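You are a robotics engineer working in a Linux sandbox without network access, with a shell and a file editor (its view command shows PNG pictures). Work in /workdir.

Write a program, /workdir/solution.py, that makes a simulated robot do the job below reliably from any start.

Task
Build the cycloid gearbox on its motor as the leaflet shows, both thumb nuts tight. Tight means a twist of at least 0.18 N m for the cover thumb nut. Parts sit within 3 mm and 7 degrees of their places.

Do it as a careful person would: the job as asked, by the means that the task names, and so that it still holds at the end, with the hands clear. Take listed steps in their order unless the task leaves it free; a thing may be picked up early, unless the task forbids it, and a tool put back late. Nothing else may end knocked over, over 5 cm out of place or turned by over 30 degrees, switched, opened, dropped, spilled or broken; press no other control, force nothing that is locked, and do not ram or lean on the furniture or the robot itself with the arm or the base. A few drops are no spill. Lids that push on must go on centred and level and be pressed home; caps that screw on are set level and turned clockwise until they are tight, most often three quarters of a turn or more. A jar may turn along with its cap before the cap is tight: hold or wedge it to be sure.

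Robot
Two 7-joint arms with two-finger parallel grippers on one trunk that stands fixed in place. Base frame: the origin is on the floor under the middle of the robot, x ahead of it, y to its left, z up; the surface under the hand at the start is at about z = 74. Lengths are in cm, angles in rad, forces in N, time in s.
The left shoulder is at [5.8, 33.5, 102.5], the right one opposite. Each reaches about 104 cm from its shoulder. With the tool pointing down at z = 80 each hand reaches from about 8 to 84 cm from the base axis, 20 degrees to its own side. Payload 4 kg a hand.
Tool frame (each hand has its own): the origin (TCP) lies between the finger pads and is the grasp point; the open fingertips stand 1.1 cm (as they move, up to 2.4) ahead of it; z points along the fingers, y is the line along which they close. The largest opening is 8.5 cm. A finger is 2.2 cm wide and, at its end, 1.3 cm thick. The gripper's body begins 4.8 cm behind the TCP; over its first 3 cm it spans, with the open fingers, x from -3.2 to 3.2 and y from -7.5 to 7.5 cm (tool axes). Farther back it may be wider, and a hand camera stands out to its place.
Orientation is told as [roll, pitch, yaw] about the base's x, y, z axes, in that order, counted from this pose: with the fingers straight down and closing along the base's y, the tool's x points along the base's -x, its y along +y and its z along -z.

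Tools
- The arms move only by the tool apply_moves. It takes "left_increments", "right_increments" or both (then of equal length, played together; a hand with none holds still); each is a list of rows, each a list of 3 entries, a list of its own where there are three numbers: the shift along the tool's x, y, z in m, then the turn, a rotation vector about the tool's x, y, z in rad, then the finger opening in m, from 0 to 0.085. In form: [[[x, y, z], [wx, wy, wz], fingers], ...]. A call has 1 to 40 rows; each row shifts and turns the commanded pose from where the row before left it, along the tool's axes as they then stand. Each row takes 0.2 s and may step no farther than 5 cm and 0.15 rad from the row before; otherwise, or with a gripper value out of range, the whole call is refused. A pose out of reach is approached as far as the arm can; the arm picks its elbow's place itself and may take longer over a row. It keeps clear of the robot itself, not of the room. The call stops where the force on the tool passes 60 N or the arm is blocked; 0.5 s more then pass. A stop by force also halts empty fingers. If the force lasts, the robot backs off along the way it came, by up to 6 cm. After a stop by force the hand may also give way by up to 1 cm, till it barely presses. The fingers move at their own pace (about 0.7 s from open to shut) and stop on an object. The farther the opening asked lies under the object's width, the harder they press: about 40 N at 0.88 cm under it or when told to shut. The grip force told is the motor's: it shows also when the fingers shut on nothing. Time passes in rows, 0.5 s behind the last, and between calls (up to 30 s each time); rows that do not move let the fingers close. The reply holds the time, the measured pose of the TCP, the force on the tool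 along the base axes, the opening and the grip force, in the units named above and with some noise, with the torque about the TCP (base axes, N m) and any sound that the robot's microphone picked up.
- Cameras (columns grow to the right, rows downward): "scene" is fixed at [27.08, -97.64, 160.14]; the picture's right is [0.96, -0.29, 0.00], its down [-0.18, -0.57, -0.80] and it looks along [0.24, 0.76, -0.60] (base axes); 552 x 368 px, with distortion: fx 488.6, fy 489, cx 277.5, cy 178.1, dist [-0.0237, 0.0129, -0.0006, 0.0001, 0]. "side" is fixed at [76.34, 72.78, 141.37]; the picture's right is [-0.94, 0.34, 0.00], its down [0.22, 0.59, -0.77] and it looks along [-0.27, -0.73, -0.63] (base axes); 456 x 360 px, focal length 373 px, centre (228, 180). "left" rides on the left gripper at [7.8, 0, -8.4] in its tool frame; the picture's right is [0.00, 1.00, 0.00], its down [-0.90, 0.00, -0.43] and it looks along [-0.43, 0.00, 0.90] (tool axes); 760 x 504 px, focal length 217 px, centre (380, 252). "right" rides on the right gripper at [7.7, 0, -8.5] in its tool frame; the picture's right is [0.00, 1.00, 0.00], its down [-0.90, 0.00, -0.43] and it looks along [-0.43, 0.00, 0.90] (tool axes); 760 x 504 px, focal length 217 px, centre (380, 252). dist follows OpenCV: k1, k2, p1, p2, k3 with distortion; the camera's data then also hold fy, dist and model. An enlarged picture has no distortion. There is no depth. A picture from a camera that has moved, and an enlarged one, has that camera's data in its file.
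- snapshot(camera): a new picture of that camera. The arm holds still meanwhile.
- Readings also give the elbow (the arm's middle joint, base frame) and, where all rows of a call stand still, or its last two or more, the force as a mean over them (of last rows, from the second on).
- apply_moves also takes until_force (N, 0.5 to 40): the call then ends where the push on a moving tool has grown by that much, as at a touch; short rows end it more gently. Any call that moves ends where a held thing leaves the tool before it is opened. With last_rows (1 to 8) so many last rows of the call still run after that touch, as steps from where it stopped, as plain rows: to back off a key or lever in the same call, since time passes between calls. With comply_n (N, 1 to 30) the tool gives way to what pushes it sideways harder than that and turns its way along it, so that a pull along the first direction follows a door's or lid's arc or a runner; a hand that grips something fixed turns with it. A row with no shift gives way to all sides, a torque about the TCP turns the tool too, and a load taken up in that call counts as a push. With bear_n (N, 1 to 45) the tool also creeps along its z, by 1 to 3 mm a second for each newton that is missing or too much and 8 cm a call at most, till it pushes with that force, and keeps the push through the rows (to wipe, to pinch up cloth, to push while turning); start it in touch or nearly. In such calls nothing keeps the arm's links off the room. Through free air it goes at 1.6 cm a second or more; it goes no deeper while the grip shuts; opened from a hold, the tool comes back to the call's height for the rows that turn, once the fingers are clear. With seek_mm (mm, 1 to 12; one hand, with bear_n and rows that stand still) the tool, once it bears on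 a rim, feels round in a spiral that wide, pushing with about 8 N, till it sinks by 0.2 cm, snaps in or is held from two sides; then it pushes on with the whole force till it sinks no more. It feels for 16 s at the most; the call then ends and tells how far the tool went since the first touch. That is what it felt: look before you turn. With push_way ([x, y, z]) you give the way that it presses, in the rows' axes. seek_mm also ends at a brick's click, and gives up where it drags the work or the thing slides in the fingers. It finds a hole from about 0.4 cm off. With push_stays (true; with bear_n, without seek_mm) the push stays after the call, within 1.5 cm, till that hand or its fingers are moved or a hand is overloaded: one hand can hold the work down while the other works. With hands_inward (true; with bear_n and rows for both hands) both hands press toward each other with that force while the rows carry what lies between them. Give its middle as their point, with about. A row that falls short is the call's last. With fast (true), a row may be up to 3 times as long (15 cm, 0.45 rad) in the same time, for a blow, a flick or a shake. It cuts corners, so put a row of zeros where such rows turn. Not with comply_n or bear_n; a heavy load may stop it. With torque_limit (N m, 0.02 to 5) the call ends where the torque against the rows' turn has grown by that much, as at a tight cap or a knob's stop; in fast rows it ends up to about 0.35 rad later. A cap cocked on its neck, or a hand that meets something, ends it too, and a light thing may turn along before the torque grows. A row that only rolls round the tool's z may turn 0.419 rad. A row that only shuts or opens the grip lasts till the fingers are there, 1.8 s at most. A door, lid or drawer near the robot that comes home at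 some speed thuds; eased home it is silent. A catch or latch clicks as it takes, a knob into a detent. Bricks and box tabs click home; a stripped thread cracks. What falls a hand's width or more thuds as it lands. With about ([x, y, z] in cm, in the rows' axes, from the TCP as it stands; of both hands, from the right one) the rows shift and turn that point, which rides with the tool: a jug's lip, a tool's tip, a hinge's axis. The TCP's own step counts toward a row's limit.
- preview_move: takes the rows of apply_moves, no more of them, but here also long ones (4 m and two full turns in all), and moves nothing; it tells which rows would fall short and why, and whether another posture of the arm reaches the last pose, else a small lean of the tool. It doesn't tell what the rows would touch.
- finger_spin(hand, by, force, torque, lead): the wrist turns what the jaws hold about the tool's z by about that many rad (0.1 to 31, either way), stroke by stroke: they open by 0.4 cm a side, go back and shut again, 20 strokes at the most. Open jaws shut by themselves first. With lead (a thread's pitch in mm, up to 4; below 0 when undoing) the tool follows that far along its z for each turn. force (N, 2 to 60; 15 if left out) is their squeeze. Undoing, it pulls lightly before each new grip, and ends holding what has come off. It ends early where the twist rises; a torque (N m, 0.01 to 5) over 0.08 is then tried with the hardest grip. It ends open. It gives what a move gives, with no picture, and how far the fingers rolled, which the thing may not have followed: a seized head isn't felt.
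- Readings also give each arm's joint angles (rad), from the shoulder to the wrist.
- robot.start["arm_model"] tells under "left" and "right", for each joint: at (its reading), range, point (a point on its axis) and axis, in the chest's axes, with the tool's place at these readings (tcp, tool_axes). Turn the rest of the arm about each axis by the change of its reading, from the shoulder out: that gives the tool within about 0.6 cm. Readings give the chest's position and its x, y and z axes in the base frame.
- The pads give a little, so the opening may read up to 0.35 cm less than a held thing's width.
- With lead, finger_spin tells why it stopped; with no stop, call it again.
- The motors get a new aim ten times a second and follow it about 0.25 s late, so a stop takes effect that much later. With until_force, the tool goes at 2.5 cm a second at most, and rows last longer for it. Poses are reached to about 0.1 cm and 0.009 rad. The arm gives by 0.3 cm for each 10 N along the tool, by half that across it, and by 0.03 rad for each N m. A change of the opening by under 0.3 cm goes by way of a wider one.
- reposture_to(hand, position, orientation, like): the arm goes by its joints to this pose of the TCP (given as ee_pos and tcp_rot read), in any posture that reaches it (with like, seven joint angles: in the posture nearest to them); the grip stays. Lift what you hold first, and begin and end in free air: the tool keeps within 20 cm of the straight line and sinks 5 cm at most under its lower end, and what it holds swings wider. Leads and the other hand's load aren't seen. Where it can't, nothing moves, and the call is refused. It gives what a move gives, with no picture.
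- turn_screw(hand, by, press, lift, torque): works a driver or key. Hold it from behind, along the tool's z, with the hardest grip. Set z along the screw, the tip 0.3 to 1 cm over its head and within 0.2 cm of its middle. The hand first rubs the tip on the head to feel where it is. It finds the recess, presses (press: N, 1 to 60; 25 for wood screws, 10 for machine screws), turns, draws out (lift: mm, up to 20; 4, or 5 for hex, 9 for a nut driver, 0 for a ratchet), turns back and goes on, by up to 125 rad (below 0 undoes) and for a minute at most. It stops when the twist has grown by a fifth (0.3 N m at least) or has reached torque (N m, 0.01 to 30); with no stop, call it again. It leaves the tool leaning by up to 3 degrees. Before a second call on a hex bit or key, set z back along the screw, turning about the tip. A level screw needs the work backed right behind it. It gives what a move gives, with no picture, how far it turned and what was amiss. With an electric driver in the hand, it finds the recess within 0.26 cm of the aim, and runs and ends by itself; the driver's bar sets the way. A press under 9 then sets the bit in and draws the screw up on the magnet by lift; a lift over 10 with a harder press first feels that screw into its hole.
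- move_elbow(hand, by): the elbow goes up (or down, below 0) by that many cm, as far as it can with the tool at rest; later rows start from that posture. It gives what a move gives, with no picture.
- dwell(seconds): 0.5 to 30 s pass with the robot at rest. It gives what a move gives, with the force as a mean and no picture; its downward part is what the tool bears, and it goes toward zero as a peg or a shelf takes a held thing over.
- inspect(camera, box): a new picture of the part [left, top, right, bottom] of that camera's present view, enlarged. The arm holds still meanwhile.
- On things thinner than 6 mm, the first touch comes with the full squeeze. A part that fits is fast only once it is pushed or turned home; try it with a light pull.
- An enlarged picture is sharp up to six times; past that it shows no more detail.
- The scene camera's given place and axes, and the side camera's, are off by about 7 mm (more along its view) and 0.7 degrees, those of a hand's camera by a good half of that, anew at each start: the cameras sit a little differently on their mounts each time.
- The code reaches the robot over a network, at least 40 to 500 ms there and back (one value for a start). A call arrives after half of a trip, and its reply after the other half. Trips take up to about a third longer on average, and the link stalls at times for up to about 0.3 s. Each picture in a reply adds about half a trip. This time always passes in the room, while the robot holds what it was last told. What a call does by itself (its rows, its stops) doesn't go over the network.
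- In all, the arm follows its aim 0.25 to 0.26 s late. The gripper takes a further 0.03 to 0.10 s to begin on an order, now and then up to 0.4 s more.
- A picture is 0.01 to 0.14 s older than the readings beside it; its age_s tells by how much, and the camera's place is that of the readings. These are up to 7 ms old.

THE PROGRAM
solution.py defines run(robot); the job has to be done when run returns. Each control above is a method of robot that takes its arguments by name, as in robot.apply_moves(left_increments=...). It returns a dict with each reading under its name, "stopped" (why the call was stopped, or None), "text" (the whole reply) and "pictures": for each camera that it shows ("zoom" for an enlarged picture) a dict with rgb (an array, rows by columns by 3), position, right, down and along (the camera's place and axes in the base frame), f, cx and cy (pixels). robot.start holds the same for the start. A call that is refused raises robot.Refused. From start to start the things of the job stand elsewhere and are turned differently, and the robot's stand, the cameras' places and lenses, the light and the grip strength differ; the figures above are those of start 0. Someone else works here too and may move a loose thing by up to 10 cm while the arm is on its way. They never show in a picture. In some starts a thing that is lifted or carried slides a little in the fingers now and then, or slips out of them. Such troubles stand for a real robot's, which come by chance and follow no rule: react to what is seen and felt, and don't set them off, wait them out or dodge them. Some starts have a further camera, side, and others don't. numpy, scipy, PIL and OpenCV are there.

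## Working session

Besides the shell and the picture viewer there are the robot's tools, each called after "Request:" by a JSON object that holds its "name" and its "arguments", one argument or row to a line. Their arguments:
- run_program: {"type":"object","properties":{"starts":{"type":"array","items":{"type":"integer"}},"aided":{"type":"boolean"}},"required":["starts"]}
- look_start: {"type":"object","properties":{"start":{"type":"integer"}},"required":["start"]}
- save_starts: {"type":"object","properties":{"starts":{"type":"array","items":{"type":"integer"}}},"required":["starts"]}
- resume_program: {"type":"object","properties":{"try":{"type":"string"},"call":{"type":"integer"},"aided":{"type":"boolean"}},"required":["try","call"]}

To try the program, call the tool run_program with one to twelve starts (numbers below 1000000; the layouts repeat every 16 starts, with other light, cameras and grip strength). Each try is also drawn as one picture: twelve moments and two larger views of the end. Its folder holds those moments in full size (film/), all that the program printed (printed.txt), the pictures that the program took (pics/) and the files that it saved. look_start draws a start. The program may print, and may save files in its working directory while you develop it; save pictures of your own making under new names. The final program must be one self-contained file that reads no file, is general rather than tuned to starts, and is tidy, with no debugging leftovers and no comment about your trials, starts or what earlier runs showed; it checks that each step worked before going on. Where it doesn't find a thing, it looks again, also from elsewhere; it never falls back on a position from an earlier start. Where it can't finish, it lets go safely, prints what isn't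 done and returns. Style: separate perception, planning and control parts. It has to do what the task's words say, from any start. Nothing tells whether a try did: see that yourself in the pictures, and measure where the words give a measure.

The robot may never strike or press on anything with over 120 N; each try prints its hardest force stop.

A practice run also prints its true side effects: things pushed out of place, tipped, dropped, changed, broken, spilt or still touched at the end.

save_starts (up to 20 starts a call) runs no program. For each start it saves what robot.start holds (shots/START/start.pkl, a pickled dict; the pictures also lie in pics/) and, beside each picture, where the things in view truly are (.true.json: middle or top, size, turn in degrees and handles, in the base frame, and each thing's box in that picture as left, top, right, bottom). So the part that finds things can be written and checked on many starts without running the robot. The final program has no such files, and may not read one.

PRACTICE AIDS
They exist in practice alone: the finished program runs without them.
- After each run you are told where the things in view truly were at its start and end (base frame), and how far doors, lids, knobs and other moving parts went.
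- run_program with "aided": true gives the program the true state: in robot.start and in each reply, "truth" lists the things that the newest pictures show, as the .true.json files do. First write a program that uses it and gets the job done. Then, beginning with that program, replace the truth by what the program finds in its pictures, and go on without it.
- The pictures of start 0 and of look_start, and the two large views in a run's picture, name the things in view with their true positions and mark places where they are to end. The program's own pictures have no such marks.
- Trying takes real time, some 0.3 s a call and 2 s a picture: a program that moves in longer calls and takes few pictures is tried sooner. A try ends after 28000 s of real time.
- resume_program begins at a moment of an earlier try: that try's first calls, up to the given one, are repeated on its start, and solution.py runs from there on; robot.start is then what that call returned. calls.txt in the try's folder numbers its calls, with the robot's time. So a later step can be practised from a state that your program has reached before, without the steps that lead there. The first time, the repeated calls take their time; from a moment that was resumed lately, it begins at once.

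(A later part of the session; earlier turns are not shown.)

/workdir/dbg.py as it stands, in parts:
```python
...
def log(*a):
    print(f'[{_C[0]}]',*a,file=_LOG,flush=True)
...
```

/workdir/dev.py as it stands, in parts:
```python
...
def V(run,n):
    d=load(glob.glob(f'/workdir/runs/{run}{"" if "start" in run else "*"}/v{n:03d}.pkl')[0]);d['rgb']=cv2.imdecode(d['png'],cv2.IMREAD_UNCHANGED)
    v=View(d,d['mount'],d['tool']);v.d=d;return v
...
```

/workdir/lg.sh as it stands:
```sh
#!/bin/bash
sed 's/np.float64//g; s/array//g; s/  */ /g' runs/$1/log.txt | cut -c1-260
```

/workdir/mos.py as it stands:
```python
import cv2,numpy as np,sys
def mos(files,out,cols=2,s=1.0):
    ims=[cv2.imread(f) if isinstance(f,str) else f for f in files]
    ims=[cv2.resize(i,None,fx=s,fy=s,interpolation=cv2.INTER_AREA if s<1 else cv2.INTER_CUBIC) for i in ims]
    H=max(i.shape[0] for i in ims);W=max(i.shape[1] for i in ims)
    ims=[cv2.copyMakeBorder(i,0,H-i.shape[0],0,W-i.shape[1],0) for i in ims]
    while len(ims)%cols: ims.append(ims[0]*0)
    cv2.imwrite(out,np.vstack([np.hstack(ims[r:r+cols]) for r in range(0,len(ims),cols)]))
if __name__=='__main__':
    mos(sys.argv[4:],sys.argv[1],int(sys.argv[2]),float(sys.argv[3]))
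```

Request:
{"name": "run_program", "arguments": {
  "starts": [2,3,7,10,14],
  "aided": true
}}

```text
start 2: the program ran to its end; ended at 421 s after 167 calls; force stops 0; side effects: none; picture: runs/029_start2/film.png
truly, at the start (base frame, cm): yellow cam middle [80.4, 38.9, 74.6], turned 68.0 degrees; orange lobed disc middle [70.3, 34.2, 74.5], turned 24.0 degrees; green cam middle [50.8, 25.4, 74.6], turned -2.0 degrees; blue lobed disc middle [54.8, 15.2, 74.5], turned -73.0 degrees; ring roller middle [63.3, -17.8, 76.9], turned -87.0 degrees; ring roller middle [63.5, -22.0, 76.9], turned -87.0 degrees; ring roller middle [63.7, -26.2, 76.9], turned -87.0 degrees; ring roller middle [63.9, -30.4, 76.9], turned -87.0 degrees; ring roller middle [68.3, -17.6, 76.9], turned -87.0 degrees; ring roller middle [68.5, -21.8, 76.9], turned -87.0 degrees; ring roller middle [68.7, -26.0, 76.9], turned -87.0 degrees; ring roller middle [68.9, -30.2, 76.9], turned -87.0 degrees; output flange middle [54.5, 45.1, 76.9], turned -119.0 degrees; ball bearing middle [66.1, 20.2, 74.5], turned 101.0 degrees; gearbox cover middle [74.8, 0.6, 74.9], turned -85.0 degrees; cover thumb nut middle [52.1, 5.3, 74.7], turned 165.0 degrees
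truly, at the end (base frame, cm): yellow cam middle [63.4, -1.2, 80.8], turned -95.0 degrees; orange lobed disc middle [63.3, -1.2, 80.9], turned -39.0 degrees; green cam middle [62.0, 2.3, 81.4], turned -86.0 degrees; blue lobed disc middle [54.8, 15.2, 74.5], turned -73.0 degrees; ring roller middle [63.3, -17.8, 76.9], turned -87.0 degrees; ring roller middle [63.5, -22.0, 76.9], turned -87.0 degrees; ring roller middle [63.7, -26.2, 76.9], turned -87.0 degrees; ring roller middle [63.9, -30.4, 76.9], turned -87.0 degrees; ring roller middle [68.3, -17.6, 76.9], turned -87.0 degrees; ring roller middle [68.5, -21.8, 76.9], turned -87.0 degrees; ring roller middle [68.7, -26.0, 76.9], turned -87.0 degrees; ring roller middle [68.9, -30.2, 76.9], turned -87.0 degrees; output flange middle [54.5, 45.1, 76.9], turned -119.0 degrees; ball bearing middle [66.1, 20.2, 74.5], turned 101.0 degrees; gearbox cover middle [74.8, 0.6, 74.9], turned -85.0 degrees; cover thumb nut middle [52.1, 5.3, 74.7], turned 165.0 degrees
Stopped: the green cam could not be fitted: the green cam cannot be taken as it lies. Not fitted: green cam, blue disc, roller, roller, roller, roller, roller, roller, roller, roller, flange, bearing, cover, thumb nut, thumb nut.

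start 3: the program ran to its end; ended at 2214 s after 1044 calls; force stops 0; side effects: none; picture: runs/029_start3/film.png
truly, at the start (base frame, cm): yellow cam middle [54.3, 41.8, 74.6], turned -121.0 degrees; orange lobed disc middle [90.8, 28.5, 74.5], turned 2.0 degrees; green cam middle [56.8, -7.1, 74.6], turned -89.0 degrees; blue lobed disc middle [51.6, 13.7, 74.5], turned 44.0 degrees; ring roller middle [56.0, -15.5, 76.9], turned -87.0 degrees; ring roller middle [56.2, -19.7, 76.9], turned -87.0 degrees; ring roller middle [56.4, -23.9, 76.9], turned -87.0 degrees; ring roller middle [56.6, -28.1, 76.9], turned -87.0 degrees; ring roller middle [61.0, -15.3, 76.9], turned -87.0 degrees; ring roller middle [61.2, -19.5, 76.9], turned -87.0 degrees; ring roller middle [61.4, -23.7, 76.9], turned -87.0 degrees; ring roller middle [61.6, -27.9, 76.9], turned -87.0 degrees; output flange middle [70.3, 16.5, 76.9], turned -5.0 degrees; ball bearing middle [75.8, -0.2, 74.5], turned 51.0 degrees; gearbox cover middle [77.6, -15.5, 74.9], turned 77.0 degrees; cover thumb nut middle [72.3, 28.3, 74.7], turned -19.0 degrees
truly, at the end (base frame, cm): yellow cam middle [63.4, 3.8, 80.8], turned -91.0 degrees; orange lobed disc middle [63.3, 3.9, 80.9], turned -39.0 degrees; green cam middle [63.4, 4.2, 82.1], turned -89.0 degrees; blue lobed disc middle [63.5, 4.3, 82.1], turned 67.0 degrees; ring roller middle [66.7, 4.0, 81.5], turned -73.0 degrees; ring roller middle [63.4, 7.3, 81.5], turned -80.0 degrees; ring roller middle [63.4, 0.7, 81.5], turned -103.0 degrees; ring roller middle [61.0, 1.6, 81.5], turned -123.0 degrees; ring roller middle [65.8, 6.3, 81.5], turned -165.0 degrees; ring roller middle [65.7, 1.6, 81.5], turned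 141.0 degrees; ring roller middle [61.1, 6.3, 81.5], turned -48.0 degrees; ring roller middle [60.1, 4.0, 81.5], turned 143.0 degrees; output flange middle [63.4, 4.1, 83.6], turned -39.0 degrees; ball bearing middle [63.4, 4.1, 83.9], turned 32.0 degrees; gearbox cover middle [63.4, 4.1, 84.8], turned 90.0 degrees; cover thumb nut middle [62.9, 18.1, 74.7], turned -123.0 degrees
Stopped: the thumb nut could not be fitted: the thumb nut does not take the thread. Not fitted: thumb nut.

start 7: the program ran to its end; ended at 2125 s after 930 calls; force stops 0; side effects: none; picture: runs/029_start7/film.png
truly, at the start (base frame, cm): yellow cam middle [57.9, 24.3, 74.6], turned 51.0 degrees; orange lobed disc middle [74.2, 23.8, 74.5], turned -164.0 degrees; green cam middle [66.1, -28.2, 74.6], turned 117.0 degrees; blue lobed disc middle [87.5, 10.4, 74.5], turned 170.0 degrees; ring roller middle [58.5, -39.3, 76.9], turned -63.0 degrees; ring roller middle [60.4, -43.0, 76.9], turned -63.0 degrees; ring roller middle [62.3, -46.8, 76.9], turned -63.0 degrees; ring roller middle [64.2, -50.5, 76.9], turned -63.0 degrees; ring roller middle [63.0, -37.0, 76.9], turned -63.0 degrees; ring roller middle [64.9, -40.8, 76.9], turned -63.0 degrees; ring roller middle [66.8, -44.5, 76.9], turned -63.0 degrees; ring roller middle [68.6, -48.3, 76.9], turned -63.0 degrees; output flange middle [54.7, -21.0, 76.9], turned -92.0 degrees; ball bearing middle [64.6, 14.8, 74.5], turned -2.0 degrees; gearbox cover middle [83.1, -6.6, 74.9], turned 118.0 degrees; cover thumb nut middle [66.3, 4.0, 74.7], turned -86.0 degrees
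truly, at the end (base frame, cm): yellow cam middle [68.4, -16.2, 80.8], turned -91.0 degrees; orange lobed disc middle [68.5, -16.3, 80.9], turned 116.0 degrees; green cam middle [68.4, -15.8, 82.1], turned -85.0 degrees; blue lobed disc middle [68.3, -15.8, 82.1], turned 167.0 degrees; ring roller middle [70.8, -18.3, 81.5], turned -34.0 degrees; ring roller middle [68.4, -12.7, 81.5], turned 92.0 degrees; ring roller middle [66.1, -13.6, 81.5], turned 109.0 degrees; ring roller middle [65.1, -16.0, 81.5], turned 24.0 degrees; ring roller middle [71.7, -16.0, 81.5], turned -59.0 degrees; ring roller middle [70.7, -13.6, 81.5], turned 148.0 degrees; ring roller middle [68.4, -19.3, 81.5], turned -158.0 degrees; ring roller middle [66.1, -18.4, 81.5], turned -94.0 degrees; output flange middle [68.4, -16.0, 83.6], turned -141.0 degrees; ball bearing middle [68.4, -16.0, 83.9], turned -8.0 degrees; gearbox cover middle [68.4, -16.1, 84.8], turned 90.0 degrees; cover thumb nut middle [68.4, -22.4, 86.0], turned -108.0 degrees
The gearbox is built and both thumb nuts are tight.

start 10: the program ran to its end; ended at 2210 s after 1025 calls; force stops 0; side effects: gb flange on the floor; picture: runs/029_start10/film.png
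truly, at the start (base frame, cm): yellow cam middle [61.4, 4.4, 74.6], turned 55.0 degrees; orange lobed disc middle [53.3, 25.5, 74.5], turned -165.0 degrees; green cam middle [75.0, -2.7, 74.6], turned -154.0 degrees; blue lobed disc middle [52.2, 7.7, 74.5], turned -9.0 degrees; ring roller middle [54.2, -26.5, 76.9], turned -103.0 degrees; ring roller middle [53.2, -30.6, 76.9], turned -103.0 degrees; ring roller middle [52.3, -34.7, 76.9], turned -103.0 degrees; ring roller middle [51.4, -38.8, 76.9], turned -103.0 degrees; ring roller middle [59.0, -27.6, 76.9], turned -103.0 degrees; ring roller middle [58.1, -31.7, 76.9], turned -103.0 degrees; ring roller middle [57.2, -35.8, 76.9], turned -103.0 degrees; ring roller middle [56.3, -39.9, 76.9], turned -103.0 degrees; output flange middle [48.4, -6.4, 76.9], turned 14.0 degrees; ball bearing middle [69.8, 14.6, 74.5], turned 39.0 degrees; gearbox cover middle [71.4, -24.8, 74.9], turned 92.0 degrees; cover thumb nut middle [62.0, 36.3, 74.7], turned 4.0 degrees
truly, at the end (base frame, cm): yellow cam middle [58.4, -6.2, 80.8], turned -90.0 degrees; orange lobed disc middle [58.5, -6.2, 80.9], turned 170.0 degrees; green cam middle [58.4, -5.8, 82.1], turned -89.0 degrees; blue lobed disc middle [58.5, -5.8, 82.1], turned -36.0 degrees; ring roller middle [60.7, -3.7, 81.5], turned -82.0 degrees; ring roller middle [60.7, -8.3, 81.5], turned 5.0 degrees; ring roller middle [56.1, -3.7, 81.5], turned -88.0 degrees; ring roller middle [55.1, -6.0, 81.5], turned 138.0 degrees; ring roller middle [66.4, -27.6, 74.5], turned -6.0 degrees; ring roller middle [58.4, -2.7, 81.5], turned -97.0 degrees; ring roller middle [58.4, -9.3, 81.5], turned -69.0 degrees; ring roller middle [56.1, -8.3, 81.5], turned 14.0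 degrees; output flange middle [41.4, 21.6, 2.9], turned -11.0 degrees; ball bearing middle [69.8, 14.6, 74.5], turned 39.0 degrees; gearbox cover middle [71.4, -24.8, 74.9], turned 92.0 degrees; cover thumb nut middle [62.0, 36.3, 74.7], turned 4.0 degrees
Stopped: the flange is nowhere to be seen. Not fitted: flange, bearing, cover, thumb nut, thumb nut.

start 14: the program ran to its end; ended at 1971 s after 924 calls; force stops 0; side effects: none; picture: runs/029_start14/film.png
truly, at the start (base frame, cm): yellow cam middle [72.1, 18.3, 74.6], turned -180.0 degrees; orange lobed disc middle [75.1, -6.1, 74.5], turned 131.0 degrees; green cam middle [47.3, -17.6, 74.6], turned -138.0 degrees; blue lobed disc middle [47.1, 3.0, 74.5], turned 118.0 degrees; ring roller middle [53.9, -34.2, 76.9], turned -92.0 degrees; ring roller middle [53.7, -38.4, 76.9], turned -92.0 degrees; ring roller middle [53.6, -42.6, 76.9], turned -92.0 degrees; ring roller middle [53.4, -46.8, 76.9], turned -92.0 degrees; ring roller middle [58.9, -34.5, 76.9], turned -92.0 degrees; ring roller middle [58.7, -38.6, 76.9], turned -92.0 degrees; ring roller middle [58.6, -42.8, 76.9], turned -92.0 degrees; ring roller middle [58.4, -47.0, 76.9], turned -92.0 degrees; output flange middle [61.1, 17.4, 76.9], turned -35.0 degrees; ball bearing middle [62.7, 2.6, 74.5], turned -121.0 degrees; gearbox cover middle [73.1, -31.2, 74.9], turned 74.0 degrees; cover thumb nut middle [48.7, -4.8, 74.7], turned 0.0 degrees
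truly, at the end (base frame, cm): 
Stopped: the cover could not be fitted: the cover is not where it was. Not fitted: cover, thumb nut, thumb nut.
```

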